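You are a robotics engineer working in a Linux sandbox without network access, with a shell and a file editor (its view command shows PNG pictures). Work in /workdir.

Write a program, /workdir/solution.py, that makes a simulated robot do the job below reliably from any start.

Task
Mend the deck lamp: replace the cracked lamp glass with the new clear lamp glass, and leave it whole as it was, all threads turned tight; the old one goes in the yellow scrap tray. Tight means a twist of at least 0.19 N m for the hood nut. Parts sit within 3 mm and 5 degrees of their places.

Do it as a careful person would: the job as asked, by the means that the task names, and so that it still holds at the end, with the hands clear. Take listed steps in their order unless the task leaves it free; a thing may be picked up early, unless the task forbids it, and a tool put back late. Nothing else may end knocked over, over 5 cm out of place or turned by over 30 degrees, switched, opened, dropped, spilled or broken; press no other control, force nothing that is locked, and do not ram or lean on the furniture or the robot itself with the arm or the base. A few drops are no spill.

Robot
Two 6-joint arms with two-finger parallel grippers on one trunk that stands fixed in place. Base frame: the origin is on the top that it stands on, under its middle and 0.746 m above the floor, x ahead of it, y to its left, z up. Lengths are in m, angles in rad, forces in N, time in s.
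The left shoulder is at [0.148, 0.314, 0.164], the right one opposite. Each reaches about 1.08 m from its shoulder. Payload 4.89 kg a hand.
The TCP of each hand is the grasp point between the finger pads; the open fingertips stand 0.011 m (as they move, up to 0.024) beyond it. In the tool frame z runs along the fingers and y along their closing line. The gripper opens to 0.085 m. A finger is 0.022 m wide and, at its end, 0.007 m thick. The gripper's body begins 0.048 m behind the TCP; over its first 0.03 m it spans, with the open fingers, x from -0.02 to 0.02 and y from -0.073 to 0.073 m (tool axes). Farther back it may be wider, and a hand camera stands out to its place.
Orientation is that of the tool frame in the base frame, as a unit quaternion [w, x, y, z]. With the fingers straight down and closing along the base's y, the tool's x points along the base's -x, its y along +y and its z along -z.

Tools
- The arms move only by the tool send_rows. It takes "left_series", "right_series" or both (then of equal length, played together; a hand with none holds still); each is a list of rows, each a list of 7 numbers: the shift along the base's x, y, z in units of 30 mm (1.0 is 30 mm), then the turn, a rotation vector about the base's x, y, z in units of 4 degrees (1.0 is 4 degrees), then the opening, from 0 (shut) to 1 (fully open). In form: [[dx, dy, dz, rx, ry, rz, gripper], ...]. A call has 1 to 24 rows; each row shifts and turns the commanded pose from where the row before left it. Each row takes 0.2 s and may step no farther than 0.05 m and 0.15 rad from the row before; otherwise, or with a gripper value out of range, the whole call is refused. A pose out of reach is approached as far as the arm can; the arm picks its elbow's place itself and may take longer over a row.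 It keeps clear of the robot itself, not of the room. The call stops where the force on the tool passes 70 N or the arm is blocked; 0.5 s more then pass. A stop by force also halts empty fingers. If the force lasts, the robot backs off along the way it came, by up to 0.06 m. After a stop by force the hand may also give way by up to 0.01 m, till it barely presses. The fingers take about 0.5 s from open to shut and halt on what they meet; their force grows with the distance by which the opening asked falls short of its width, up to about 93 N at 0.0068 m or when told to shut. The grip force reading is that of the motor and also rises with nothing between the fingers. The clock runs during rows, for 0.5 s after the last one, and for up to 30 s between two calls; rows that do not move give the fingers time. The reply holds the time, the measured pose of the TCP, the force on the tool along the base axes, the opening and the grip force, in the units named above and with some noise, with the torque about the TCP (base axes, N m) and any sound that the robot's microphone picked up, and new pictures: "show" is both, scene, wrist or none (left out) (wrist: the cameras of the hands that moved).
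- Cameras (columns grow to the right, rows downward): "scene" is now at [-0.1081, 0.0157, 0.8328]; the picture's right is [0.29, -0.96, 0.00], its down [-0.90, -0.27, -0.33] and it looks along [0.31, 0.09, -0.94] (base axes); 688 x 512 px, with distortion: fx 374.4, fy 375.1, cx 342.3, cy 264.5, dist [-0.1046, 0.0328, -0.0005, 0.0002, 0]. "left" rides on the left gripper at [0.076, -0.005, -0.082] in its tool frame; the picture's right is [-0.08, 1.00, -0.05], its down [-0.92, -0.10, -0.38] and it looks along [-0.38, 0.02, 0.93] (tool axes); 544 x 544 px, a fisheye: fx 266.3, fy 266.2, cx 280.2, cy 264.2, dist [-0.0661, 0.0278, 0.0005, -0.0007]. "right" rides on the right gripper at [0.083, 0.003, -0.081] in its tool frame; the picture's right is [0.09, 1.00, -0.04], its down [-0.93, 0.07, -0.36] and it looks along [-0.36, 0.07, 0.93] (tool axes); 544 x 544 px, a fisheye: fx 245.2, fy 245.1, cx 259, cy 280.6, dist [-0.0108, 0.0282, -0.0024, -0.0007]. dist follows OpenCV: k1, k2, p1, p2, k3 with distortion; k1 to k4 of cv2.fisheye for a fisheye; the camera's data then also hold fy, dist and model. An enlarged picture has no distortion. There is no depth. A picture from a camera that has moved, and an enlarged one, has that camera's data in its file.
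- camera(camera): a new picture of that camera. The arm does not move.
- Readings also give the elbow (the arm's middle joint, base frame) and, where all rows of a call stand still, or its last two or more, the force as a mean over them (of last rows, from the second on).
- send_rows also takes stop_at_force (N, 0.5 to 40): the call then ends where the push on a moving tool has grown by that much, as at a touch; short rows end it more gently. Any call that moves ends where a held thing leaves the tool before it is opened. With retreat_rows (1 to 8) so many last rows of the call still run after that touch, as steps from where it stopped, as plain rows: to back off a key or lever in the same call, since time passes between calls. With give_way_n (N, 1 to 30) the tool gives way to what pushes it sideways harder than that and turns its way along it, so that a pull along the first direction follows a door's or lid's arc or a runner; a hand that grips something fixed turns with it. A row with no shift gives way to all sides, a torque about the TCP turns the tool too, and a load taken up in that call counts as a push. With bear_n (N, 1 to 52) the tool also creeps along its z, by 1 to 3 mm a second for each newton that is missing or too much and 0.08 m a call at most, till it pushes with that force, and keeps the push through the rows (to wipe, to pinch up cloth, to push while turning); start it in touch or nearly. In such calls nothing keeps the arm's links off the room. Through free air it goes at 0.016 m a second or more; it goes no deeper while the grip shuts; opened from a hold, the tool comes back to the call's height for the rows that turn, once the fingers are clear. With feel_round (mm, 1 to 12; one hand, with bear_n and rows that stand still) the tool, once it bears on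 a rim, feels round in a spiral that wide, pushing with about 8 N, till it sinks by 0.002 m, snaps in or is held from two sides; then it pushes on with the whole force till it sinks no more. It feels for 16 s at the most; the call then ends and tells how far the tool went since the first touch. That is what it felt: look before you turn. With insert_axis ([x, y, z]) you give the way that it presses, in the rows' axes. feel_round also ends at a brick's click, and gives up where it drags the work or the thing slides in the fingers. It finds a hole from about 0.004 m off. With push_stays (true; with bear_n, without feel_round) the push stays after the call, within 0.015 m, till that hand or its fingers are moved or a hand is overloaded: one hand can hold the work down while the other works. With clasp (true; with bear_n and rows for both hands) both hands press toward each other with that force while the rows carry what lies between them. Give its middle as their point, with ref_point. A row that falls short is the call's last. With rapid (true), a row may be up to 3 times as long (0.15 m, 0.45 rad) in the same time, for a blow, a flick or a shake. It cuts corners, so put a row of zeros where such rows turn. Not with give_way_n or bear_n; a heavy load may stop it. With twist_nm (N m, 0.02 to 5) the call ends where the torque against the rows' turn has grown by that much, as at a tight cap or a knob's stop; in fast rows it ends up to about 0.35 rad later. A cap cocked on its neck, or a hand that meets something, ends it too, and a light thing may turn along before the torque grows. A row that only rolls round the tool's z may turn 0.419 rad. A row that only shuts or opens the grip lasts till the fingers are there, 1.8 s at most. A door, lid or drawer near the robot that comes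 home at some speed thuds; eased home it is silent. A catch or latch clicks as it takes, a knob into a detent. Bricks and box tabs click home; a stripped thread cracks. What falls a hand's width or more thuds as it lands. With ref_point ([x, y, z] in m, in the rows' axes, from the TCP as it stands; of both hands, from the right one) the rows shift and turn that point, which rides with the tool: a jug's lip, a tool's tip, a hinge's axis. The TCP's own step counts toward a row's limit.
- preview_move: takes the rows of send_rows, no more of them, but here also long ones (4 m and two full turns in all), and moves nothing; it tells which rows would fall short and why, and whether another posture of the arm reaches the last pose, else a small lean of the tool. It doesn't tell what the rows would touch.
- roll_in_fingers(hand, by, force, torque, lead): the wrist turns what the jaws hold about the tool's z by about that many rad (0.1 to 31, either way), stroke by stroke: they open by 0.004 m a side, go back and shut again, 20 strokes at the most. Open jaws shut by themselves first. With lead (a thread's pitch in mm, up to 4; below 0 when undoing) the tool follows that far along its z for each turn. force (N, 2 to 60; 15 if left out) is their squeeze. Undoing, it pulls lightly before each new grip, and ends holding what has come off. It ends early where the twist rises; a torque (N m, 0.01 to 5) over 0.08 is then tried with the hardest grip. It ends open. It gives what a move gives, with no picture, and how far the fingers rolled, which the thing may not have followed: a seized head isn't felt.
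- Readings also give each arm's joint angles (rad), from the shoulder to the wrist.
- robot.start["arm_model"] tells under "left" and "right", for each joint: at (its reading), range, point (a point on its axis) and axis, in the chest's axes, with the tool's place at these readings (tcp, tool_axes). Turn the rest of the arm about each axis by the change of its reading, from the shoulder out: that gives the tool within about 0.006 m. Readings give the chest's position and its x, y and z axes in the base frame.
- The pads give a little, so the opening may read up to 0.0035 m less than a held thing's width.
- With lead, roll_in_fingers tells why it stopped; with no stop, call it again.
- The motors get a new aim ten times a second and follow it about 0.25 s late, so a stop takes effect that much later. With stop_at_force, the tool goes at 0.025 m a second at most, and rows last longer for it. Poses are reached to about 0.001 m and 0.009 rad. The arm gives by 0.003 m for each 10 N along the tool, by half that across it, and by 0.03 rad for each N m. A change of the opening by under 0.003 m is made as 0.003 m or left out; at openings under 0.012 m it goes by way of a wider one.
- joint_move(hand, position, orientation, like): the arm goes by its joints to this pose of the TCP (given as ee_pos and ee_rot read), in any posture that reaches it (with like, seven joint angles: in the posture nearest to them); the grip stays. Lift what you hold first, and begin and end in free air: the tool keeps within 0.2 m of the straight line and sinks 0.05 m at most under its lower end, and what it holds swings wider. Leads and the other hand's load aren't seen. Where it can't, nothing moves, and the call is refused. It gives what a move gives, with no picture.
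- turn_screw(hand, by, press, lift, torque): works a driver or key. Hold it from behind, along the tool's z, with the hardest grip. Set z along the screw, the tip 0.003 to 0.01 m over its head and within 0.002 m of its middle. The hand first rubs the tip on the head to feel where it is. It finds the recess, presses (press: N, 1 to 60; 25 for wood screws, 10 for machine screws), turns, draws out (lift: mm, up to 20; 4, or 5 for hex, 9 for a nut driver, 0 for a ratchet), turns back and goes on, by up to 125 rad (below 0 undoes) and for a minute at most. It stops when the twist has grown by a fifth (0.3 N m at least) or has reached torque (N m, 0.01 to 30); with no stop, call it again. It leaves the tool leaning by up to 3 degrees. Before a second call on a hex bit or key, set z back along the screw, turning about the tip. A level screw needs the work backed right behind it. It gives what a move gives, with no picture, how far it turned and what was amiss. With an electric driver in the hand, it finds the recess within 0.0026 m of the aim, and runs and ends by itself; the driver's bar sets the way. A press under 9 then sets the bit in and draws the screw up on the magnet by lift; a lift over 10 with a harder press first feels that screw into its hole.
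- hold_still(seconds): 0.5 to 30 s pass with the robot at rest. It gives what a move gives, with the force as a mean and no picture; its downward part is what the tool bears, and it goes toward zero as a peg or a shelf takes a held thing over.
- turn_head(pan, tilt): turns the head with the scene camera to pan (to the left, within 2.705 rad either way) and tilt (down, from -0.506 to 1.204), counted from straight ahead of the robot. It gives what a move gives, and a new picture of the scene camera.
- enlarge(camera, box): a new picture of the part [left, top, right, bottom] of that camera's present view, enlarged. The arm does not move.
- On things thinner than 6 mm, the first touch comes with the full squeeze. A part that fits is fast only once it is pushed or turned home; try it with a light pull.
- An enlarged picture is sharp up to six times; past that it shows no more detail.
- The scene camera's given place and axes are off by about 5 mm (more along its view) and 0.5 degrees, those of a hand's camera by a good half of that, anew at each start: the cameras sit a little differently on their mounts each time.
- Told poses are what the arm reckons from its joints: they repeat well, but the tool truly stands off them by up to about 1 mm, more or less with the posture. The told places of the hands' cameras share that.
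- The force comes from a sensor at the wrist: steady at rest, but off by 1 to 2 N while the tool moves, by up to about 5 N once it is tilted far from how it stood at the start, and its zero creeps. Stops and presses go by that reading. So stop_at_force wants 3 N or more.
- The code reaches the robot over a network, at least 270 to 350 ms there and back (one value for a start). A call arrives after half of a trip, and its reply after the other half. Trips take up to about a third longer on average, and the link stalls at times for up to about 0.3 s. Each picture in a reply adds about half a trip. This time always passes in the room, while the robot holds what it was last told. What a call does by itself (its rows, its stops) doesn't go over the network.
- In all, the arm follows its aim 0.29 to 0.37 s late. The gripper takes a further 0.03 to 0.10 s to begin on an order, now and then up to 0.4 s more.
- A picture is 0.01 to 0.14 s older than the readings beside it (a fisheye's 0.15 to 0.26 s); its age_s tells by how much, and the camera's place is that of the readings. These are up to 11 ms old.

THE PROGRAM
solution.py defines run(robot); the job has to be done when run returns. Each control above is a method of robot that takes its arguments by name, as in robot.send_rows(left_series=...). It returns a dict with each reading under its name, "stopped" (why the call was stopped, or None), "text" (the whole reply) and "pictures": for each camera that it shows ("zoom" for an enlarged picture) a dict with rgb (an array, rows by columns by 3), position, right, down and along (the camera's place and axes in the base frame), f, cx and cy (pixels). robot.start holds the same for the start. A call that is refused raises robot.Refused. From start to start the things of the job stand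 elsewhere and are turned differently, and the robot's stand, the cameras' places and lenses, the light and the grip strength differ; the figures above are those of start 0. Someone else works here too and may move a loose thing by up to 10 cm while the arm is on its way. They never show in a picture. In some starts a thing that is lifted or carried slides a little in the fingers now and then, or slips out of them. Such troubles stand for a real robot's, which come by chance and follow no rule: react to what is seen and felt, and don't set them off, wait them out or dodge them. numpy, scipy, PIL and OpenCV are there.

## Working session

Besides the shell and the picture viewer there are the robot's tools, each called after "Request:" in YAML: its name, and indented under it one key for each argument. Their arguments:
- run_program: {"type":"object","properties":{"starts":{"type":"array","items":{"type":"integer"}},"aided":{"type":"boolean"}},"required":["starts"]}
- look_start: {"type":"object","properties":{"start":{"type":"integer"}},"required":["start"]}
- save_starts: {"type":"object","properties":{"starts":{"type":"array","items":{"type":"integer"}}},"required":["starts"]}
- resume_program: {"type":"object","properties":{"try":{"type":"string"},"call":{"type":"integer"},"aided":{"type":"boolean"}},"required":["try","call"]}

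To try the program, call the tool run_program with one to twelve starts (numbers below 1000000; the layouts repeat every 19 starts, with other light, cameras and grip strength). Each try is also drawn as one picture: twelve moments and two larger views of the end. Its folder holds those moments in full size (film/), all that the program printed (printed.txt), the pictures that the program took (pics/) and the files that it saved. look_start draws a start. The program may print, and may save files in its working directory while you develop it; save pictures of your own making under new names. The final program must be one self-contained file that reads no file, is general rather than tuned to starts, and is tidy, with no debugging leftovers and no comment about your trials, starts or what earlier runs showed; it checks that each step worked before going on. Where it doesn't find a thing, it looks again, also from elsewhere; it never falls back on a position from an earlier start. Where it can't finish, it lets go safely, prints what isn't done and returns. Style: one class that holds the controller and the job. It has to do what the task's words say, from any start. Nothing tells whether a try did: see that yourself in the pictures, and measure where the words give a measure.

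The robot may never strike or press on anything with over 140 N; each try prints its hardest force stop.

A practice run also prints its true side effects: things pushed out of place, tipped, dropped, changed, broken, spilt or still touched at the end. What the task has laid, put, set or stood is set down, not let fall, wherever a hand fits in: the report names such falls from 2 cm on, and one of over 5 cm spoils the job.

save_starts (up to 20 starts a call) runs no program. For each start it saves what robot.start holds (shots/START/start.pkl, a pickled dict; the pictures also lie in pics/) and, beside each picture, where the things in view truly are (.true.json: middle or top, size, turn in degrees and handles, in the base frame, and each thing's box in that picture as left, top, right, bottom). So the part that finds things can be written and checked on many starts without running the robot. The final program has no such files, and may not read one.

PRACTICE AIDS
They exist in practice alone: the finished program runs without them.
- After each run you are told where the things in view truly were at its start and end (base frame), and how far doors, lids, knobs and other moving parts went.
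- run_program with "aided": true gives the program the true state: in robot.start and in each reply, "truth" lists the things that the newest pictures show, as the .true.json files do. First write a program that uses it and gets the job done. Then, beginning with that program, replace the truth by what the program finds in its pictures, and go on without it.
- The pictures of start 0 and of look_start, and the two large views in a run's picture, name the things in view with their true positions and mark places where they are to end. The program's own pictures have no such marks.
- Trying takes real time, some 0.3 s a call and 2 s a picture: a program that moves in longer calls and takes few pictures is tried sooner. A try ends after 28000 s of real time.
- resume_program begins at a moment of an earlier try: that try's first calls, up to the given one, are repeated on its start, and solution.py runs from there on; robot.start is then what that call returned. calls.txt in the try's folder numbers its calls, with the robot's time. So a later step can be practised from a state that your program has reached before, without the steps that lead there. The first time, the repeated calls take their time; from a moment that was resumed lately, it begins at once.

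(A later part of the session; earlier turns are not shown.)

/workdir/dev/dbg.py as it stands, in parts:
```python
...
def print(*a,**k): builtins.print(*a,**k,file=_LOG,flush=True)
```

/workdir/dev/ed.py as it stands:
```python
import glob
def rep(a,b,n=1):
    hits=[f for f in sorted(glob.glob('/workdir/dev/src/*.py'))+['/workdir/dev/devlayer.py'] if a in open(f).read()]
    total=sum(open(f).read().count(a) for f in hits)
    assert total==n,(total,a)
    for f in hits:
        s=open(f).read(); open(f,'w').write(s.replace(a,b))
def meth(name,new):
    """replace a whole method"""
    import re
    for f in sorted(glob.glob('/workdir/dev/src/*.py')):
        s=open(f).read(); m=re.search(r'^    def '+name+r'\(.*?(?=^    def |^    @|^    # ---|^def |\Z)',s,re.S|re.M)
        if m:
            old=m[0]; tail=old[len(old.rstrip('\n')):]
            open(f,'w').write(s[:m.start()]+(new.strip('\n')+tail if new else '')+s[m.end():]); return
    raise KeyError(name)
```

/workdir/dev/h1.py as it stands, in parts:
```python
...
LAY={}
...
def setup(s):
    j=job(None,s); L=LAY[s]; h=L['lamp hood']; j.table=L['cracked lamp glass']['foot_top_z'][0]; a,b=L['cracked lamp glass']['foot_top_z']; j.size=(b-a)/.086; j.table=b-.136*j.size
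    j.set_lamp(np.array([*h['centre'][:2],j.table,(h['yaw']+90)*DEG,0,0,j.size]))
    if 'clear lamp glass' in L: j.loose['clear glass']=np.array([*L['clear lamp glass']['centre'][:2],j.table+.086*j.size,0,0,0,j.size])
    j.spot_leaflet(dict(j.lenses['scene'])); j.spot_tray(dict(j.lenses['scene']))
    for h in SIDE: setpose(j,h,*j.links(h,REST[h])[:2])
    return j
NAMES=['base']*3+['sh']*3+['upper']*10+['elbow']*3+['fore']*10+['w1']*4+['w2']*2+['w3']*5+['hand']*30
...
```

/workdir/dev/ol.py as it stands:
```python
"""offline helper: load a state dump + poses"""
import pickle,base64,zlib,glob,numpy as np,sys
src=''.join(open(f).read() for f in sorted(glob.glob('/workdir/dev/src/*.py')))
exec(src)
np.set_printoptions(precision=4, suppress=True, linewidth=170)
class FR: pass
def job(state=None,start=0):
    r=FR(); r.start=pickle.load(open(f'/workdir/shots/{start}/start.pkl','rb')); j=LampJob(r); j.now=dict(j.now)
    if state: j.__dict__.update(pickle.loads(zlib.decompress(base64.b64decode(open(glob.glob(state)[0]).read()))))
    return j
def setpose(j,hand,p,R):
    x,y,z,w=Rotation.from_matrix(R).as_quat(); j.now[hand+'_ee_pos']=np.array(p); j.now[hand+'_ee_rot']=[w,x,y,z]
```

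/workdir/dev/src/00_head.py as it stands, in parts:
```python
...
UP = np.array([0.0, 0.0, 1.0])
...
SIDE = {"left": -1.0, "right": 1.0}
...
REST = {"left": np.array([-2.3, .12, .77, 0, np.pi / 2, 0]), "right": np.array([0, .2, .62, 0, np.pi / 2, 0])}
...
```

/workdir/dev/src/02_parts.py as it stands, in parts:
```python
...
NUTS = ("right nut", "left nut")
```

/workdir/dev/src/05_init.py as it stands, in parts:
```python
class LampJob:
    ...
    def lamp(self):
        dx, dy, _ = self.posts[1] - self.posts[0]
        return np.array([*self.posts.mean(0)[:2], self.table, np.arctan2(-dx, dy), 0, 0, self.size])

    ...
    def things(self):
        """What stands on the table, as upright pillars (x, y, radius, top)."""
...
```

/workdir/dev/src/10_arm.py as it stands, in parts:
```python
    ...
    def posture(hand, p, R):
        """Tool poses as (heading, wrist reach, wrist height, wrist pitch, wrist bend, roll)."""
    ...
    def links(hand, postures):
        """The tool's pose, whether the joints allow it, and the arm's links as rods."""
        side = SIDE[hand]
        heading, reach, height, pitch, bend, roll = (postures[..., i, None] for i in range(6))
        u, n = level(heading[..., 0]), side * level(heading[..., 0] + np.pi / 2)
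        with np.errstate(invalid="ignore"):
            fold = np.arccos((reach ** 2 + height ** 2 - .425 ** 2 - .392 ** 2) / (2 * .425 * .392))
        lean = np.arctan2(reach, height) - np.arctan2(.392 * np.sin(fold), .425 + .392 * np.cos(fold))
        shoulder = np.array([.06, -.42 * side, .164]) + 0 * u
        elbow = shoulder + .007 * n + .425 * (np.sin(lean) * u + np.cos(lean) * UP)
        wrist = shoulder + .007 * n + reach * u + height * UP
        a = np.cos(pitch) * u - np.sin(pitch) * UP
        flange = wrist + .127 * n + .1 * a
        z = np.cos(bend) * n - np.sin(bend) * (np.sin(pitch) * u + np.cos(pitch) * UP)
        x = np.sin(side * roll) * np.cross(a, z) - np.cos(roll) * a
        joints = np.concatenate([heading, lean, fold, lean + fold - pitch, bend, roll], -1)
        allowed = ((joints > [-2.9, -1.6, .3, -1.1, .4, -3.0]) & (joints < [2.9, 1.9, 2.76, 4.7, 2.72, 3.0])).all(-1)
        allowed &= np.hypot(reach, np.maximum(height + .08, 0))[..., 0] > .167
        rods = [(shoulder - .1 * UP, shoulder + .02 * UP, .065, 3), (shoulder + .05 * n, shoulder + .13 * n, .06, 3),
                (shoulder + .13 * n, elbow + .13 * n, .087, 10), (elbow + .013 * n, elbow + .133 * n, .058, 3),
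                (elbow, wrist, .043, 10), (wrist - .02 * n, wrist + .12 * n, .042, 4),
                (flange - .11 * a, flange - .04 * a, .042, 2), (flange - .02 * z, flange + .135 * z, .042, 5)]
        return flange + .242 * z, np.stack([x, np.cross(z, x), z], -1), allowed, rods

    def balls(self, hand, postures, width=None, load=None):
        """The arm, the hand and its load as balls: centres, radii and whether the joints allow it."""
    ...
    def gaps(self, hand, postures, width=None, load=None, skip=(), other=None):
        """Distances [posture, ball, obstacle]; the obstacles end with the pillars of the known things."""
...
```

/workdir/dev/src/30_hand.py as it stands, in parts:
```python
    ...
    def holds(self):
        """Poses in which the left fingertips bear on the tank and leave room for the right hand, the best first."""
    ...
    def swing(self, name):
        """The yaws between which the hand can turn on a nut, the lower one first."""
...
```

```bash
cd /workdir; cut -c1-420 runs/027_start7/log.txt | grep -n "" | sed -n 40,75p; cat runs/027_start7/printed.txt | head -20; ls runs/027_start7; sed -n 40,50p runs/027_start7/calls.txt | cut -c1-600
```

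```text
40:  TRAY True ((58.551734924316406, -229.37933349609375), (128.55441284179688, 178.71388244628906), 85.2363510131836)
41:  LEAF [350.2 145.1 -4.2] a[-1.9 0.0 0.0] s1.019 0.8649034092925336
42:36   FIND GLASS s ok 0.75 [76.5 229.6 70.3] a[-4.2 0.0 0.0] s0.866 d[-62.0 39.5 0.0] err[1.5 0.6 0.3] y-85 t0
43:37   FIND GLASS s ok 0.85 [76.4 229.5 70.3] a[-4.2 0.0 0.0] s0.866 d[-0.1 -0.1 0.0] err[1.4 0.5 0.3] y-85 t0
44:=== 4 hold the lamp
45:38 [70] hold_lamp.open l p[-186.6 344.8 692.3] y-132.0  F[0.5 0.3 0.2] T0.02 w0.0 g56 
46:39 [77] hold_lamp.travel l p[22.2 119.5 120.7] y-85.9  F[-0.2  0.7 -0.6] T-0.05 w0.0 g56 
47:40 [80] hold_lamp.travel l p[84.1 70.7 69.7] y-93.4  F[-1.9  0.4  0.3] T0.04 w0.0 g56 
48:41 [82] hold_lamp.shift l p[84.1 70.6 69.5] y-93.5  F[-1.8  0.3  0.1] T0.03 w0.0 g56 
49:42 [84] hold_lamp.shift l p[83.9 70.4 57.8] y-93.5  F[-1.7  0.9 -0.5] T0.01 w0.0 g56 stopped in row 10 (left hand): the force on the tool changed by as muc
50:   >> the left forearm leant on something, up to 23 N
51:43 [86] hold_lamp.press.shift l p[83.8 70.4 56.9] y-93.7  F[-2.4 -2.  14.6] T0.02 w0.0 g56 
52:   >> the left forearm leant on something, up to 64 N
53:   >> hardest press of base, trunk or arm so far: 64 N
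54:44 [88] hold_lamp.press.shift l p[81.2 71.9 69.7] y-93.9  F[-0.9  0.3 -1. ] T0.0 w0.0 g56 stopped in row 2 (left hand): the arm was blocked (forearm on somethin
55:   >> the left forearm leant on something, up to 81 N
56:   >> hardest press of base, trunk or arm so far: 81 N
57:   >> stops so far: 1
58:45 [90] hold_lamp.press.shift l p[81.2 72.0 63.1] y-93.9  F[-1.4 -0.  -0.5] T0.1 w0.0 g56 
59:   >> hardest press of base, trunk or arm so far: 81 N
60:   >> stops so far: 1
61:46 [92] hold_lamp.press.shift l p[81.1 71.6 58.1] y-93.9  F[-1.1  0.6 -0.8] T-0.01 w0.0 g56 
62:   >> the left forearm leant on something, up to 63 N
63:   >> hardest press of base, trunk or arm so far: 81 N
64:   >> stops so far: 1
65:47 [94] hold_lamp.press.shift l p[78.8 72.3 70.1] y-93.9  F[-1.3  0.2 -0.7] T0.03 w0.0 g56 stopped in row 2 (left hand): the arm was blocked (forearm on somethin
66:   >> the left forearm leant on something, up to 77 N
67:   >> hardest press of base, trunk or arm so far: 81 N
68:   >> stops so far: 2
69:48 [96] hold_lamp.press.shift l p[78.8 72.4 64.1] y-93.9  F[-1.5  1.2 -0.4] T-0.05 w0.0 g56 
70:   >> hardest press of base, trunk or arm so far: 81 N
71:   >> stops so far: 2
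72:49 [98] hold_lamp.let_lamp_go.shift l p[78.3 72.6 85.8] y-93.9  F[-1.   0.2 -0.9] T0.02 w0.0 g57 
73:   >> hardest press of base, trunk or arm so far: 81 N
74:   >> stops so far: 2
75:50 [99] hold_lamp.open l p[78.3 72.4 86.0] y-93.9  F[-1.   0.3 -1. ] T0.0 w0.0 g56 
Stopped: the tray is out of reach. Not done: post.
calls.txt
f0005.jpg
f0007.jpg
f0008.jpg
f0011.jpg
f0013.jpg
f0015.jpg
f0017.jpg
f0019.jpg
f0020.jpg
f0022.jpg
f0023.jpg
f0030.jpg
f0031.jpg
f0032.jpg
f0036.jpg
f0037.jpg
film
film.png
log.txt
pics
printed.txt
solution.py
state_0000_s0.b64
state_0002_s1.b64
state_0030_s2.b64
state_0034_s3.b64
state_0037_s4.b64
state_0055_s99.b64
state_0061_fail.b64
40 80.1 s send_rows
41 81.6 s send_rows
42 84.4 s send_rows
43 86.1 s send_rows
44 88.4 s send_rows
45 90.2 s send_rows
46 91.9 s send_rows
47 93.9 s send_rows
48 95.6 s send_rows
49 97.7 s send_rows
50 98.8 s send_rows
```

```bash
cd /workdir/dev; cat > x7.py <<'E'
from h1 import *
j=job('/workdir/runs/027_start7/state_0037_s4.b64',7)
for h in SIDE: setpose(j,h,*j.links(h,REST[h])[:2])
H=j.holds()
print(j.loose, j.table)
for p,R in H[:2]:
    q=j.posture('left',p-.012*UP,R); print(p,q)
    c,r,_=j.balls('left',q,0)
    G=j.gaps('left',q[None],0)[0]
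    for i in range(16,40): print(NAMES[i],c[i],r[i],'min',G[i].min().round(4),G[i].argmin(),'glass',G[i,-2].round(4),'table',G[i,7].round(4),'mast',G[i,2].round(4))
E
python3 x7.py
```

```text
{'clear glass': array([ 0.0764,  0.2295,  0.0703, -0.0731,  0.    ,  0.    ,  0.8664])} -0.004167957116215204
[0.0839 0.0715 0.057 ] [-1.6368  0.1741 -0.0401 -0.5843  2.4149  0.0088]
elbow [0.0237 0.1734 0.5088] 0.058 min 0.1248 2 glass 0.3833 table 0.455 mast 0.1248
elbow [-0.0362  0.1774  0.5088] 0.058 min 0.1023 2 glass 0.3911 table 0.455 mast 0.1023
elbow [-0.0961  0.1813  0.5088] 0.058 min 0.0964 2 glass 0.4062 table 0.455 mast 0.0964
fore [0.0366 0.1726 0.5088] 0.043 min 0.1466 2 glass 0.3976 table 0.47 mast 0.1466
fore [0.0372 0.1808 0.4661] 0.043 min 0.1487 2 glass 0.3543 table 0.4272 mast 0.1487
fore [0.0377 0.1891 0.4233] 0.043 min 0.1516 2 glass 0.3112 table 0.3845 mast 0.1516
fore [0.0383 0.1973 0.3805] 0.043 min 0.1546 2 glass 0.268 table 0.3417 mast 0.1546
fore [0.0388 0.2055 0.3378] 0.043 min 0.1586 2 glass 0.225 table 0.2989 mast 0.1586
fore [0.0394 0.2138 0.295 ] 0.043 min 0.1626 2 glass 0.1821 table 0.2562 mast 0.1626
fore [0.0399 0.222  0.2522] 0.043 min 0.1392 21 glass 0.1392 table 0.2134 mast 0.1674
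fore [0.0404 0.2303 0.2095] 0.043 min 0.0964 21 glass 0.0964 table 0.1706 mast 0.1726
fore [0.041  0.2385 0.1667] 0.043 min 0.0539 21 glass 0.0539 table 0.1279 mast 0.1711
fore [0.0415 0.2467 0.1239] 0.043 min 0.0119 21 glass 0.0119 table 0.0851 mast 0.1688
w1 [0.0615 0.2454 0.1239] 0.042 min 0.0116 21 glass 0.0116 table 0.0861 mast 0.1694
w1 [0.0149 0.2485 0.1239] 0.042 min 0.0234 21 glass 0.0234 table 0.0861 mast 0.1716
w1 [-0.0316  0.2516  0.1239] 0.042 min 0.0446 0 glass 0.0571 table 0.0861 mast 0.1747
w1 [-0.0782  0.2547  0.1239] 0.042 min 0.0372 0 glass 0.0984 table 0.0861 mast 0.1778
w2 [-0.0846  0.2634  0.1184] 0.042 min 0.0327 0 glass 0.1039 table 0.0806 mast 0.1856
w2 [-0.0885  0.2052  0.157 ] 0.042 min 0.0576 0 glass 0.1225 table 0.1192 mast 0.1375
w3 [-0.1051  0.1802  0.1902] 0.042 min 0.0606 0 glass 0.1589 table 0.1524 mast 0.1246
w3 [-0.0772  0.1641  0.1687] 0.042 min 0.0838 0 glass 0.1291 table 0.1309 mast 0.1018
w3 [-0.0492  0.148   0.1472] 0.042 min 0.0807 2 glass 0.1029 table 0.1094 mast 0.0807
w3 [-0.0212  0.132   0.1258] 0.042 min 0.0581 2 glass 0.0822 table 0.0879 mast 0.0581
w3 [0.0067 0.1159 0.1043] 0.042 min 0.0375 2 glass 0.0697 table 0.0665 mast 0.0375
[0.0836 0.07   0.0576] [-1.6224  0.1779 -0.0252 -0.5296  2.3829  0.0475]
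elbow [0.0288 0.2031 0.5287] 0.058 min 0.1548 2 glass 0.4012 table 0.4749 mast 0.1548
elbow [-0.0312  0.2062  0.5287] 0.058 min 0.1322 2 glass 0.4078 table 0.4749 mast 0.1322
elbow [-0.0911  0.2093  0.5287] 0.058 min 0.1249 2 glass 0.4218 table 0.4749 mast 0.1249
fore [0.0418 0.2024 0.5287] 0.043 min 0.1763 2 glass 0.4157 table 0.4899 mast 0.1763
fore [0.042  0.2069 0.4854] 0.043 min 0.1751 2 glass 0.3723 table 0.4465 mast 0.1751
fore [0.0422 0.2114 0.442 ] 0.043 min 0.1747 2 glass 0.3289 table 0.4032 mast 0.1747
fore [0.0424 0.2158 0.3987] 0.043 min 0.1747 2 glass 0.2855 table 0.3599 mast 0.1747
fore [0.0427 0.2203 0.3554] 0.043 min 0.1748 2 glass 0.2422 table 0.3166 mast 0.1748
fore [0.0429 0.2248 0.3121] 0.043 min 0.1756 2 glass 0.1988 table 0.2732 mast 0.1756
fore [0.0431 0.2293 0.2687] 0.043 min 0.1555 21 glass 0.1555 table 0.2299 mast 0.1764
fore [0.0434 0.2337 0.2254] 0.043 min 0.1122 21 glass 0.1122 table 0.1866 mast 0.1777
fore [0.0436 0.2382 0.1821] 0.043 min 0.069 21 glass 0.069 table 0.1433 mast 0.1763
fore [0.0438 0.2427 0.1388] 0.043 min 0.0259 21 glass 0.0259 table 0.0999 mast 0.1676
w1 [0.0638 0.2416 0.1388] 0.042 min 0.0264 21 glass 0.0264 table 0.1009 mast 0.1687
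w1 [0.0172 0.244  0.1388] 0.042 min 0.0344 21 glass 0.0344 table 0.1009 mast 0.1701
w1 [-0.0294  0.2465  0.1388] 0.042 min 0.0456 0 glass 0.0635 table 0.1009 mast 0.1723
w1 [-0.076   0.2489  0.1388] 0.042 min 0.0382 0 glass 0.1021 table 0.1009 mast 0.1749
w2 [-0.0826  0.2578  0.1337] 0.042 min 0.0324 0 glass 0.1068 table 0.0959 mast 0.1825
w2 [-0.0857  0.1975  0.1691] 0.042 min 0.0665 0 glass 0.128 table 0.1312 mast 0.1347
w3 [-0.1016  0.1707  0.2012] 0.042 min 0.0746 0 glass 0.1651 table 0.1633 mast 0.114
w3 [-0.0742  0.1558  0.1782] 0.042 min 0.0928 2 glass 0.1353 table 0.1403 mast 0.0928
w3 [-0.0468  0.1409  0.1551] 0.042 min 0.0736 2 glass 0.109 table 0.1173 mast 0.0736
w3 [-0.0194  0.126   0.1321] 0.042 min 0.0546 2 glass 0.0878 table 0.0943 mast 0.0546
w3 [0.008  0.1111 0.1091] 0.042 min 0.0337 2 glass 0.0745 table 0.0713 mast 0.0337
```

View /workdir/runs/027_start7/film.png

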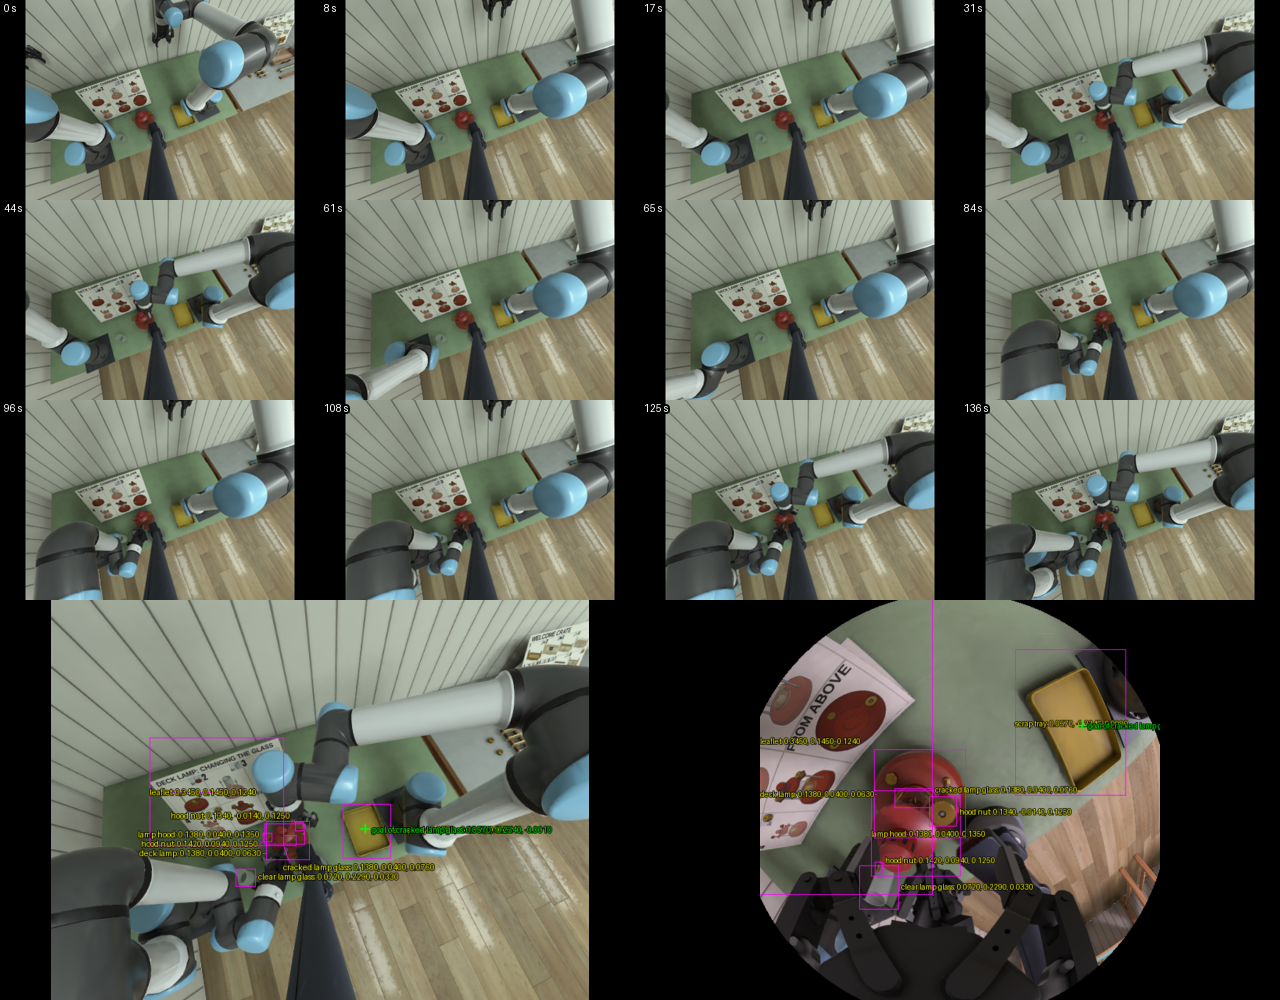

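```bash
cd /workdir/dev; cat > p.py <<'E'
from ed import *
rep("""(elbow, wrist, .043, 10), (wrist - .02 * n, wrist + .12 * n, .042, 4),
                (flange - .11 * a, flange - .04 * a, .042, 2), (flange - .02 * z, flange + .135 * z, .042, 5)]""",
"""(elbow, wrist + .04 * (wrist - elbow), .055, 10), (wrist - .01 * n, wrist + .12 * n, .047, 4),
                (flange - .11 * a, flange - .04 * a, .047, 2), (flange - .02 * z, flange + .135 * z, .042, 5)]""")
E
python3 p.py; cat > h3.py <<'E'
from h1 import *
for s in LAY:
    j=setup(s); H=j.holds(); lamp=j.lamp()
    if not H: print(s,'none'); continue
    q=j.posture('left',H[0][0]-.012*UP,H[0][1]); setpose(j,'left',H[0][0]-.012*UP,H[0][1])
    G=j.gaps('left',q[None],0)[0]
    keys=[k for k,v in j.things().items() for _ in v]; gi=8+keys.index('clear glass') if 'clear glass' in keys else 0
    sw=[np.degrees(j.swing(n)-lamp[3]).round() for n in NUTS]
    print(s,lamp[:2],q.round(2),len(H),'glass',int(G[16:,gi].min()*1000),NAMES[16+G[16:,gi].argmin()],int(G[:16,gi].min()*1000),'mast',int(G[:,2].min()*1000),NAMES[G[:,2].argmin()],'own',int(G[:,0].min()*1000),NAMES[G[:,0].argmin()],'tab',int(G[3:40,7].min()*1000),sw)
E
python3 h3.py; python3 h1.py; cat h2.py; python3 h2.py
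```

```text
0 none
1 [0.164 0.126] [-1.67  0.17  0.02 -0.05  2.54  1.67] 4 glass 92 fore 107 mast 32 hand own 18 w2 tab 71 [array([ 42., 138.]), array([ 42., 138.])]
2 [0.137 0.129] [-1.78  0.17  0.02  0.02  2.57 -2.73] 4 glass 186 fore 201 mast 26 hand own 16 w2 tab 67 [array([ 42., 138.]), array([ 42., 138.])]
3 [0.137 0.054] [-1.74  0.17 -0.07 -0.6   2.58 -2.79] 4 glass 40 w1 181 mast 29 hand own 20 hand tab 31 [array([ 42., 138.]), array([ 42., 138.])]
4 [0.145 0.147] [-1.8   0.16  0.02  0.09  2.6   0.5 ] 4 glass 127 fore 122 mast 75 hand own 8 w2 tab 67 [array([ 42., 138.]), array([ 42., 138.])]
5 [0.142 0.046] [-1.63  0.17 -0.03 -0.55  2.4  -2.93] 4 glass 10 fore 176 mast 14 hand own 21 w2 tab 69 [array([ 42., 138.]), array([ 42., 138.])]
6 [0.134 0.138] [-1.84  0.17  0.02  0.1   2.61 -2.64] 2 glass 119 fore 115 mast 36 hand own 11 hand tab 66 [array([ 42., 138.]), array([ 78., 138.])]
7 [0.138 0.04 ] [-1.61  0.18 -0.01 -0.48  2.35  0.1 ] 4 glass 11 fore 140 mast 17 hand own 15 hand tab 76 [array([ 42., 138.]), array([120., 138.])]
8 [0.139 0.039] [-1.58  0.17  0.   -0.5   2.28  0.05] 4 glass 25 fore 151 mast 21 hand own 18 w2 tab 80 [array([ 42., 138.]), array([102., 138.])]
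10 [0.151 0.033] [-1.56  0.16 -0.05 -0.69  2.33  0.02] 4 glass 109 hand 271 mast 18 hand own 17 hand tab 50 [array([ 42., 138.]), array([ 42., 138.])]
11 [0.15  0.027] [-1.52  0.17 -0.02 -0.61  2.24 -0.12] 4 glass 71 fore 202 mast 16 hand own 16 hand tab 81 [array([ 42., 138.]), array([114., 138.])]
12 [0.136 0.151] [-1.85  0.18  0.01  0.26  2.68 -2.68] 1 glass 67 fore 107 mast 27 hand own 8 hand tab 51 [array([ 42., 138.]), array([ 90., 138.])]
13 [0.14  0.142] [-1.82  0.18  0.02  0.16  2.62 -2.72] 4 glass 136 fore 127 mast 24 hand own 12 hand tab 64 [array([ 42., 138.]), array([ 42., 138.])]
14 [0.14  0.143] [-1.8   0.17  0.    0.1   2.62  1.8 ] 2 glass 42 fore 102 mast 53 hand own 11 w2 tab 59 [array([ 42., 138.]), array([ 78., 138.])]
15 [0.108 0.149] [-1.94  0.27  0.03  0.78  2.65  1.64] 1 glass 189 hand 129 mast 63 hand own 7 hand tab 41 [array([ 42., 138.]), array([ 48., 138.])]
16 none
17 [0.156 0.121] [-1.7   0.17  0.02 -0.07  2.53  1.66] 4 glass 129 fore 155 mast 33 hand own 16 w2 tab 74 [array([ 42., 138.]), array([ 42., 138.])]
18 [0.142 0.121] [-1.77  0.18  0.02 -0.01  2.56  1.63] 4 glass 127 fore 142 mast 36 hand own 15 hand tab 72 [array([ 42., 138.]), array([ 42., 138.])]
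0 none
1 [0.164 0.126] [-1.67  0.17  0.03 -0.05  2.54  1.67] [('hand-Lfore', 22), ('hand-Lw1', 25), ('w3-Lfore', 57), ('hand-Lhand', 58)]
2 [0.137 0.129] [-1.78  0.17  0.03  0.02  2.57 -2.73] [('hand-Lfore', 13), ('hand-Lw1', 15), ('hand-Lhand', 39), ('w3-Lfore', 48)]
3 [0.137 0.054] [-1.74  0.17 -0.05 -0.6   2.58 -2.79] [('hand-Lfore', 26), ('w2-Lfore', 39), ('w3-Lfore', 41), ('hand-Lhand', 44)]
4 [0.145 0.147] [-1.8   0.16  0.03  0.09  2.6   0.5 ] [('hand-Lfore', 13), ('hand-Lw1', 18), ('w3-Lfore', 46), ('hand-Lhand', 49)]
5 [0.142 0.046] [-1.63  0.17 -0.02 -0.55  2.4  -2.93] [('hand-Lhand', 28), ('hand-Lfore', 42), ('hand-Lw3', 58), ('w3-Lfore', 63)]
6 [0.134 0.138] [-1.84  0.17  0.03  0.1   2.61 -2.64] [('hand-Lfore', 10), ('hand-Lw1', 16), ('w3-Lfore', 43), ('hand-Lhand', 46)]
7 [0.138 0.04 ] [-1.61  0.18 -0.   -0.48  2.35  0.1 ] [('hand-Lhand', 15), ('hand-Lfore', 46), ('hand-Lw3', 48), ('hand-Lw1', 56)]
8 [0.139 0.039] [-1.58  0.17  0.01 -0.5   2.28  0.05] [('hand-Lhand', 18), ('hand-Lw3', 50), ('hand-Lfore', 51), ('hand-Lw1', 61)]
10 [0.151 0.033] [-1.56  0.16 -0.03 -0.69  2.33  0.02] [('hand-Lhand', 26), ('hand-Lfore', 45), ('w3-Lfore', 47), ('hand-Lw3', 57)]
11 [0.15  0.027] [-1.52  0.17 -0.01 -0.61  2.24 -0.12] [('hand-Lhand', 17), ('hand-Lw3', 49), ('hand-Lfore', 57), ('w3-Lhand', 77)]
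12 [0.136 0.151] [-1.85  0.18  0.02  0.26  2.68 -2.68] [('hand-Lfore', 9), ('hand-Lw1', 11), ('w3-Lfore', 42), ('hand-Lhand', 44)]
13 [0.14  0.142] [-1.82  0.18  0.03  0.16  2.62 -2.72] [('hand-Lfore', 12), ('hand-Lw1', 17), ('w3-Lfore', 45), ('hand-Lhand', 52)]
14 [0.14  0.143] [-1.8   0.17  0.02  0.1   2.62  1.8 ] [('hand-Lfore', 10), ('hand-Lw1', 14), ('w3-Lfore', 43), ('hand-Lhand', 53)]
15 [0.108 0.149] [-1.94  0.27  0.04  0.78  2.65  1.64] [('hand-Lfore', 8), ('hand-Lw1', 17), ('w3-Lfore', 34), ('w2-Lfore', 36)]
16 none
17 [0.156 0.121] [-1.7   0.17  0.03 -0.07  2.53  1.66] [('hand-Lfore', 19), ('hand-Lw1', 23), ('w3-Lfore', 54), ('hand-Lhand', 58)]
18 [0.142 0.121] [-1.77  0.18  0.03 -0.01  2.56  1.63] [('hand-Lfore', 16), ('hand-Lw1', 21), ('w3-Lfore', 51), ('hand-Lhand', 62)]
from h1 import *
for s in LAY:
    j=setup(s); t=LAY[s].get('yellow scrap tray'); L=LAY[s]
    c=np.array(t.get('top',t.get('centre'))); out=[]
    for d in (0,.02,.04):
      q=c[:2]+d*unit(c[:2]-[.06,-.42])
      p=j.grip_point('glass',np.array([*q,j.table+.004+.086*j.size]))-.006*UP
      best=[]
      for yaw in range(0,181,15):
        g=j.gaps('right',j.posture('right',p[None],down(yaw*DEG)[None]),.07,[],('tray',))[0]; i,k=np.unravel_index(g.argmin(),g.shape); best.append((int(g.min()*1000),yaw,NAMES[i],int(k)))
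      out.append(max(best))
    g=L.get('clear lamp glass'); 
    rel=g and np.array(g['centre'][:2])-[.06,.42]
    print(s,c,t.get('size'),out, 'glass r,head,top',g and (round(np.hypot(*rel),3),round(np.arctan2(rel[1],rel[0])+np.pi/2,2),g['foot_top_z'][1]),round(j.size,2))
0 [ 0.171 -0.118 -0.002] [0.134, 0.154] [(50, 180, 'hand', 7), (50, 180, 'hand', 7), (50, 180, 'hand', 7)] glass r,head,top (np.float64(0.134), np.float64(-0.28), 0.07) 0.88
1 [ 0.168 -0.135  0.002] [0.134, 0.155] [(53, 180, 'hand', 7), (53, 180, 'hand', 7), (53, 180, 'hand', 7)] glass r,head,top (np.float64(0.132), np.float64(0.83), 0.08) 0.95
2 [ 0.177 -0.057  0.002] [0.142, 0.153] [(52, 165, 'hand', 7), (52, 150, 'hand', 7), (40, 165, 'hand', 17)] glass r,head,top (np.float64(0.226), np.float64(1.1), 0.077) 0.93
3 [ 0.095 -0.238  0.003] [0.141, 0.163] [(-1000, 180, 'base', 0), (7, 180, 'w2', 0), (16, 180, 'w2', 0)] glass r,head,top (np.float64(0.227), np.float64(0.37), 0.082) 0.97
4 [ 0.142 -0.143  0.003] [0.13, 0.165] [(55, 180, 'w2', 0), (55, 180, 'hand', 7), (55, 180, 'hand', 7)] glass r,head,top (np.float64(0.146), np.float64(1.05), 0.084) 1.0
5 [ 0.124 -0.188 -0.001] [0.137, 0.162] [(20, 180, 'w2', 0), (32, 180, 'w2', 0), (45, 180, 'w2', 0)] glass r,head,top (np.float64(0.235), np.float64(0.07), 0.073) 0.91
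6 [ 0.138 -0.152  0.   ] [0.133, 0.168] [(47, 180, 'w2', 0), (55, 180, 'hand', 7), (55, 180, 'hand', 7)] glass r,head,top (np.float64(0.138), np.float64(0.94), 0.083) 1.0
7 [ 0.057 -0.234 -0.001] [0.125, 0.171] [(-1000, 180, 'base', 0), (-1000, 180, 'base', 0), (10, 180, 'w2', 0)] glass r,head,top (np.float64(0.192), np.float64(0.08), 0.07) 0.87
8 [ 0.08  -0.248  0.001] [0.13, 0.169] [(-1000, 180, 'base', 0), (-1000, 180, 'base', 0), (9, 180, 'w2', 0)] glass r,head,top (np.float64(0.204), np.float64(0.28), 0.079) 0.95
10 [ 0.109 -0.202  0.003] [0.138, 0.176] [(12, 180, 'w2', 0), (23, 180, 'w2', 0), (35, 180, 'w2', 0)] glass r,head,top (np.float64(0.316), np.float64(0.59), 0.074) 0.88
11 [ 0.115 -0.228 -0.006] [0.13, 0.171] [(-1000, 180, 'base', 0), (6, 180, 'w2', 0), (18, 180, 'w2', 0)] glass r,head,top (np.float64(0.246), np.float64(0.6), 0.073) 0.95
12 [ 0.089 -0.147 -0.001] [0.141, 0.167] [(40, 180, 'w2', 0), (49, 150, 'hand', 7), (49, 90, 'hand', 2)] glass r,head,top (np.float64(0.132), np.float64(0.36), 0.071) 0.87
13 [ 0.131 -0.147 -0.003] [0.133, 0.174] [(47, 180, 'w2', 0), (55, 180, 'hand', 7), (55, 180, 'hand', 7)] glass r,head,top (np.float64(0.149), np.float64(1.01), 0.078) 0.99
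14 [ 0.166 -0.035 -0.005] [0.127, 0.174] [(50, 150, 'hand', 7), (44, 150, 'hand', 17), (32, 150, 'hand', 20)] glass r,head,top (np.float64(0.132), np.float64(0.17), 0.067) 0.88
15 [ 0.082 -0.152  0.003] [0.139, 0.163] [(39, 180, 'w2', 0), (51, 150, 'hand', 7), (51, 135, 'hand', 7)] glass r,head,top (np.float64(0.146), np.float64(1.0), 0.076) 0.91
16 [ 0.184 -0.104 -0.003] [0.125, 0.177] [(52, 180, 'hand', 7), (52, 180, 'hand', 7), (52, 180, 'hand', 7)] glass r,head,top (np.float64(0.167), np.float64(1.16), 0.072) 0.93
17 [ 0.135 -0.168 -0.003] [0.14, 0.161] [(35, 180, 'w2', 0), (48, 180, 'w2', 0), (55, 180, 'hand', 7)] glass r,head,top (np.float64(0.182), np.float64(0.98), 0.079) 0.99
18 [ 0.121 -0.168  0.   ] [0.143, 0.169] [(34, 180, 'w2', 0), (47, 180, 'w2', 0), (55, 180, 'hand', 7)] glass r,head,top (np.float64(0.17), np.float64(0.93), 0.081) 1.0
```

```bash
cd /workdir; for s in 0 8; do grep -v "hardest press\|stops so far" runs/027_start$s/log.txt | cut -c1-300 | sed -n '/=== 4/,$p'; done; grep -h PROBE runs/027_start*/log.txt | grep "left nut"
```

```text
=== 4 hold the lamp
50 [97] hold_lamp.open l p[-185.5 346.4 691.3] y-131.9  F[ 0.2 -0.2 -0.2] T-0.01 w0.0 g75 
51 [102] hold_lamp.travel l p[-28.8 139.5 63.3] y-107.4  F[-1.9 -0.5 -0.8] T0.1 w0.0 g74 
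52 [104] hold_lamp.shift l p[-29.2 139.2 63.3] y-107.6  F[-1.8 -0.5 -0.5] T0.11 w0.0 g74 
53 [106] hold_lamp.shift l p[-29.3 138.9 52.0] y-107.6  F[-1.7 -0.9  0.1] T0.13 w0.0 g74 stopped in row 8 (left hand): the force on the tool changed by as much
54 [108] hold_lamp.press.shift l p[-29.3 139.0 51.4] y-107.1  F[-0.2  4.5 27.1] T0.22 w0.0 g73 
55 [110] hold_lamp.press.shift l p[-29.2 139.1 51.5] y-107.3  F[-1.8 -0.7 18.7] T0.15 w0.0 g73 
=== 99 post
56 [111] <lambda>.post.open r p[360.1 -285.3 543.5] y0.5 [-0.1  0.1] F[ 0.1 -0.2  0.4] T-0.01 w41.7 g1 
57 [116] <lambda>.post.probe.travel r p[29.2 186.4 156.9] y48.6 [-0.1 -0.2] F[ 0.1 -0.8  0.4] T0.0 w41.7 g0 
PROBE left nut 48 True own [136.1] 42 other [22.7] 41 mast [46.0] 33
58 [118] <lambda>.post.probe.travel r p[30.5 186.3 157.1] y81.0 [-0.1 -0.1] F[ 0.2 -0.5  0.7] T-0.01 w41.7 g0 
   >> right hand out of reach, approached as far as the arm can: row 6 (row 6: the arm would meet the other arm; short by 0.0 m and 0.122 rad)
59 [119] <lambda>.post.probe.travel r p[30.5 186.3 157.1] y80.9 [-0.1 -0.1] F[ 0.1 -0.3  0.5] T-0.01 w41.7 g0 
   >> right hand out of reach, approached as far as the arm can: row 1 (row 1: the arm would meet the other arm; short by 0.0 m and 0.105 rad)
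60 [121] <lambda>.post.probe.travel r p[30.5 186.3 157.1] y80.9 [-0.1 -0.1] F[ 0.3 -0.6  0.4] T0.0 w41.7 g0 
   >> right hand out of reach, approached as far as the arm can: row 1 (row 1: the arm would meet the other arm; short by 0.0 m and 0.105 rad)
PROBE left nut 144 False own [114.6] 42 other [25.0] 35 mast [46.5] 33
61 [123] <lambda>.post.probe.travel r p[42.7 75.6 155.3] y84.2 [-0.1 -0.4] F[-0.2 -0.5  0.8] T0.0 w41.7 g0 
PROBE right nut 84 True own [108.3] 41 other [48.7] 45 mast [24.0] 41
62 [125] <lambda>.post.probe.travel r p[42.6 75.4 155.5] y114.0 [-0.3  0. ] F[ 0.4 -0.7  0.8] T0.01 w41.7 g0 
PROBE right nut 114 True own [89.7] 41 other [67.7] 45 mast [16.0] 45
63 [126] <lambda>.post.open r p[42.6 75.4 155.6] y113.9 [-0.3  0. ] F[ 0.3 -0.5  0.6] T0.01 w72.9 g0 
64 [130] <lambda>.post.probe.travel r p[176.5 -116.0 64.7] y89.5 [-0.  -0.2] F[0.1 0.1 0.5] T0.0 w72.9 g0 
PROBE tray [176.0 -116.0] 0.072 True own [82.9] 33 other [261.6] 49 mast [86.1] 47
65 [134] <lambda>.post.probe.travel r p[23.0 293.6 101.6] y104.8 [-0.1 -0.2] F[ 0.1 -0.7  0.3] T0.01 w72.9 g0 
PROBE glass True own [97.1] 41 other [8.8] 33 mast [51.6] 15
66 [140] post.withdraw.rest.travel r p[374.2 -250.0 507.0] y7.9 [-0.1  0.2] F[ 0.  -0.2  0.3] T-0.01 w72.9 g0 
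67 [141] post.withdraw.rest.travel r p[360.0 -286.1 541.0] y-0.2 [0.1 0.3] F[0.4 0.  0.4] T-0.02 w72.9 g0 
68 [143] post.withdraw.let_lamp_go.shift l p[-28.5 140.7 69.4] y-107.6  F[-1.4 -0.8 -0.6] T0.09 w0.0 g73 
69 [149] withdraw.let_lamp_go.rest.travel l p[-186.2 345.9 692.6] y-131.8  F[ 0.6 -0.1 -0.2] T-0.02 w0.0 g73 
=== 4 hold the lamp
37 [66] hold_lamp.open l p[-186.3 345.3 692.0] y-131.6  F[ 0.   0.3 -0.2] T-0.02 w0.0 g27 
38 [72] hold_lamp.travel l p[-6.0 78.7 132.1] y-127.4  F[ 0.6 -0.4  0.4] T-0.02 w0.0 g26 
39 [74] hold_lamp.travel l p[80.8 74.7 74.0] y-89.0  F[ 0.3 -1.2  0.6] T0.09 w0.0 g27 
40 [76] hold_lamp.shift l p[80.7 74.6 74.1] y-89.1  F[ 0.3 -1.1  0.6] T0.1 w0.0 g27 
41 [78] hold_lamp.shift l p[80.8 74.6 63.0] y-89.2  F[ 0.1 -1.6  1.4] T0.12 w0.0 g27 stopped in row 9 (left hand): the force on the tool changed by as much
42 [80] hold_lamp.press.shift l p[80.6 74.9 62.7] y-89.6  F[-0.1 -2.6 20. ] T0.07 w0.0 g27 
=== 99 post
43 [82] <lambda>.post.open r p[359.4 -285.5 542.2] y-0.1 [-0.  -0.1] F[ 1.2  0.8 -0.2] T0.01 w42.4 g0 
44 [86] <lambda>.post.probe.travel r p[142.5 98.7 167.5] y37.3 [ 0.4 -0.4] F[ 0.4 -0.1 -0.9] T0.01 w42.4 g0 
PROBE left nut 37 True own [133.7] 42 other [34.0] 53 mast [77.3] 41
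45 [89] <lambda>.post.probe.travel r p[142.6 98.5 167.9] y133.3 [-0.1  0.2] F[ 1.5  0.2 -0.2] T0.0 w42.4 g0 
PROBE left nut 133 True own [90.0] 41 other [44.3] 53 mast [88.9] 53
46 [94] <lambda>.post.probe.travel r p[133.3 -20.0 167.3] y37.3 [0. 0.] F[ 0.5 -0.3  0.2] T0.02 w42.4 g0 
PROBE right nut 37 True own [130.2] 42 other [91.0] 47 mast [55.6] 53
47 [98] <lambda>.post.probe.travel r p[133.2 -20.0 167.2] y133.3 [-0.1  0. ] F[0.6 0.5 0.8] T0.03 w42.4 g0 
PROBE right nut 133 True own [92.5] 41 other [111.8] 54 mast [59.2] 53
48 [99] <lambda>.post.open r p[133.2 -20.0 167.2] y133.3 [-0.1  0. ] F[0.4 0.3 0.6] T0.03 w72.5 g0 
49 [102] <lambda>.post.probe.travel r p[111.7 -203.2 69.8] y89.7 [-0.1  0.2] F[1.5 0.1 0.1] T0.0 w72.5 g0 
PROBE tray [112.0 -204.0] 0.045 True own [18.8] 33 other [216.4] 43 mast [131.7] 43
50 [107] <lambda>.post.probe.travel r p[160.1 208.0 122.6] y112.6 [-0.   0.2] F[ 1.6  0.2 -0.5] T0.02 w72.5 g0 
   >> right hand out of reach, approached as far as the arm can: row 21 (row 21: the arm would meet the other arm; short by 0.013 m and 0.035 rad)
51 [108] <lambda>.post.probe.travel r p[160.4 207.7 122.8] y112.6 [-0.1  0.2] F[ 1.6 -0.3 -0.5] T0.01 w72.5 g0 
   >> right hand out of reach, approached as far as the arm can: row 1 (row 1: the arm would meet the other arm; short by 0.024 m and 0.07 rad)
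52 [110] <lambda>.post.probe.travel r p[160.4 207.7 122.7] y112.6 [-0.1  0.2] F[ 1.6 -0.2 -0.4] T0.01 w72.5 g0 
   >> right hand out of reach, approached as far as the arm can: row 1 (row 1: the arm would meet the other arm; short by 0.024 m and 0.07 rad)
PROBE glass False own [88.0] 41 other [22.8] 49 mast [115.4] 15
53 [115] post.withdraw.rest.travel r p[360.1 -286.8 543.3] y-0.7 [-0.1  0.1] F[ 1.6  1.  -0.2] T-0.01 w72.5 g0 
54 [117] post.withdraw.let_lamp_go.shift l p[80.7 74.6 79.0] y-89.0  F[ 0.6 -1.1  0.3] T0.06 w0.0 g27 
55 [123] withdraw.let_lamp_go.rest.travel l p[65.7 56.8 548.8] y-79.1  F[ 0.9 -0.4  0.2] T-0.04 w0.0 g27 
56 [127] withdraw.let_lamp_go.rest.travel l p[-186.0 345.1 691.8] y-131.5  F[0.  0.3 0. ] T-0.02 w0.0 g27 
PROBE left nut 48 True own [136.1] 42 other [22.7] 41 mast [46.0] 33
PROBE left nut 144 False own [114.6] 42 other [25.0] 35 mast [46.5] 33
PROBE left nut 43 True own [132.8] 42 other [23.8] 41 mast [126.9] 15
PROBE left nut 139 True own [90.3] 41 other [37.7] 45 mast [127.6] 33
PROBE left nut 42 True own [133.9] 42 other [27.6] 41 mast [128.7] 33
PROBE left nut 138 True own [89.9] 41 other [39.4] 45 mast [127.8] 33
PROBE left nut 42 True own [137.0] 46 other [29.8] 41 mast [94.7] 33
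PROBE left nut 138 True own [88.7] 41 other [38.8] 47 mast [95.2] 33
PROBE left nut 38 True own [134.9] 42 other [42.3] 47 mast [138.3] 41
PROBE left nut 134 True own [89.5] 41 other [51.7] 43 mast [139.5] 33
PROBE left nut 48 True own [137.1] 46 other [20.4] 41 mast [39.5] 33
PROBE left nut 144 True own [88.4] 41 other [19.4] 35 mast [40.6] 33
PROBE left nut 38 True own [133.4] 42 other [27.2] 53 mast [73.2] 41
PROBE left nut 134 True own [89.1] 41 other [34.8] 53 mast [79.8] 53
PROBE left nut 37 True own [133.7] 42 other [34.0] 53 mast [77.3] 41
PROBE left nut 133 True own [90.0] 41 other [44.3] 53 mast [88.9] 53
```

```bash
cd /workdir; grep -l "preview" dev/*.py runs/*/solution.py | head; grep -rh -i -A6 "would fall short\|fall short" runs/*/printed.txt | head -40 | cut -c1-400
```

```text
dev/x2.py
dev/x6.py
runs/004_start4/solution.py
runs/014_start6/solution.py
runs/021_start3/solution.py
right hand would fall short: row 3 (row 3: the arm would meet the robot's body; short by 0.046 m and 0.0 rad; no clear posture reaches the last pose from here; it does with the tool turned by [-0.524, 0.0, 0.0] rad about the base axes)
dict_keys(['stopped', 'text', 'right hand would fall short', 'truth', 'pictures'])
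[9.8] go right p=[ 0.3505 -0.2489  0.4194] rv=[ -0.43  -0.43 130.3 ] F=[0.4, 0.3, -0.1] T=[-0.02, 0.05, 0.0] w=0.0852 g=0.0 q=[0.124, -0.41, 0.0, 1.705, 1.302, 1.571, -2.15] stop=None
[12.2] go right p=[ 0.3504 -0.25    0.4207] rv=[ 56.1  -26.15 119.94] F=[3.8, 1.0, -0.1] T=[-0.16, 0.39, 0.34] w=0.0852 g=0.1 q=[-0.265, -0.166, 0.0, 1.576, 0.634, 1.119, -2.721] stop=None
time: 12.2
left_ee_pos: [0.4998, 0.45, 0.4498]
left_ee_rot: [0.001, 0.0, 1.0, 0.0]
left_force: [-0.1, -0.3, -0.2]
--
left hand would fall short: row 24 (row 24: the arm would meet the robot's body; short by 0.007 m and 0.035 rad; no clear posture reaches the last pose from here; it does with the tool turned by [-0.157, -0.157, -0.122] rad about the base axes)
left hand would fall short: row 1, 2, 3, 4, 5, 6, 7, 8, 9, 10, 11, 12, 13, 14, 15, 16, 17, 18, 19, 20, 21, 22, 23, 24 (row 1: the arm would meet the robot's body; short by 0.01 m and 0.035 rad; no clear posture reaches the last pose from here; it does with the tool turned by [0.244, -0.035, 0.105] rad about the base axes)
every row is in reach
left hand would fall short: row 1, 2, 3, 4, 5, 6, 7, 8, 9, 10, 11, 12, 13, 14, 15, 16, 17, 18, 19, 20, 21, 22, 23, 24 (row 1: the arm would meet the robot's body; short by 0.003 m and 0.035 rad; another posture of the arm reaches the last pose)
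left hand would fall short: row 2, 3, 4, 5, 6, 7, 8, 9, 10, 11, 12, 13, 14 (row 2: the arm would meet the robot's body; short by 0.004 m and 0.0 rad; no clear posture reaches the last pose from here; it does with the tool turned by [0.14, 0.105, 0.192] rad about the base axes)
left hand would fall short: row 7, 8, 9, 10, 11, 19, 20, 21, 22, 23, 24 (row 7: the arm would meet the robot's body; short by 0.009 m and 0.035 rad; no clear posture reaches the last pose from here)
every row is in reach
every row is in reach
every row is in reach
left hand would fall short: row 1, 2, 3, 4, 5, 6, 7, 8, 9, 10, 11, 12, 13, 14, 15, 16, 17, 18, 19, 20, 21, 22, 23, 24 (row 1: the arm would meet the robot's body; short by 0.008 m and 0.017 rad; another posture of the arm reaches the last pose)
every row is in reach
```

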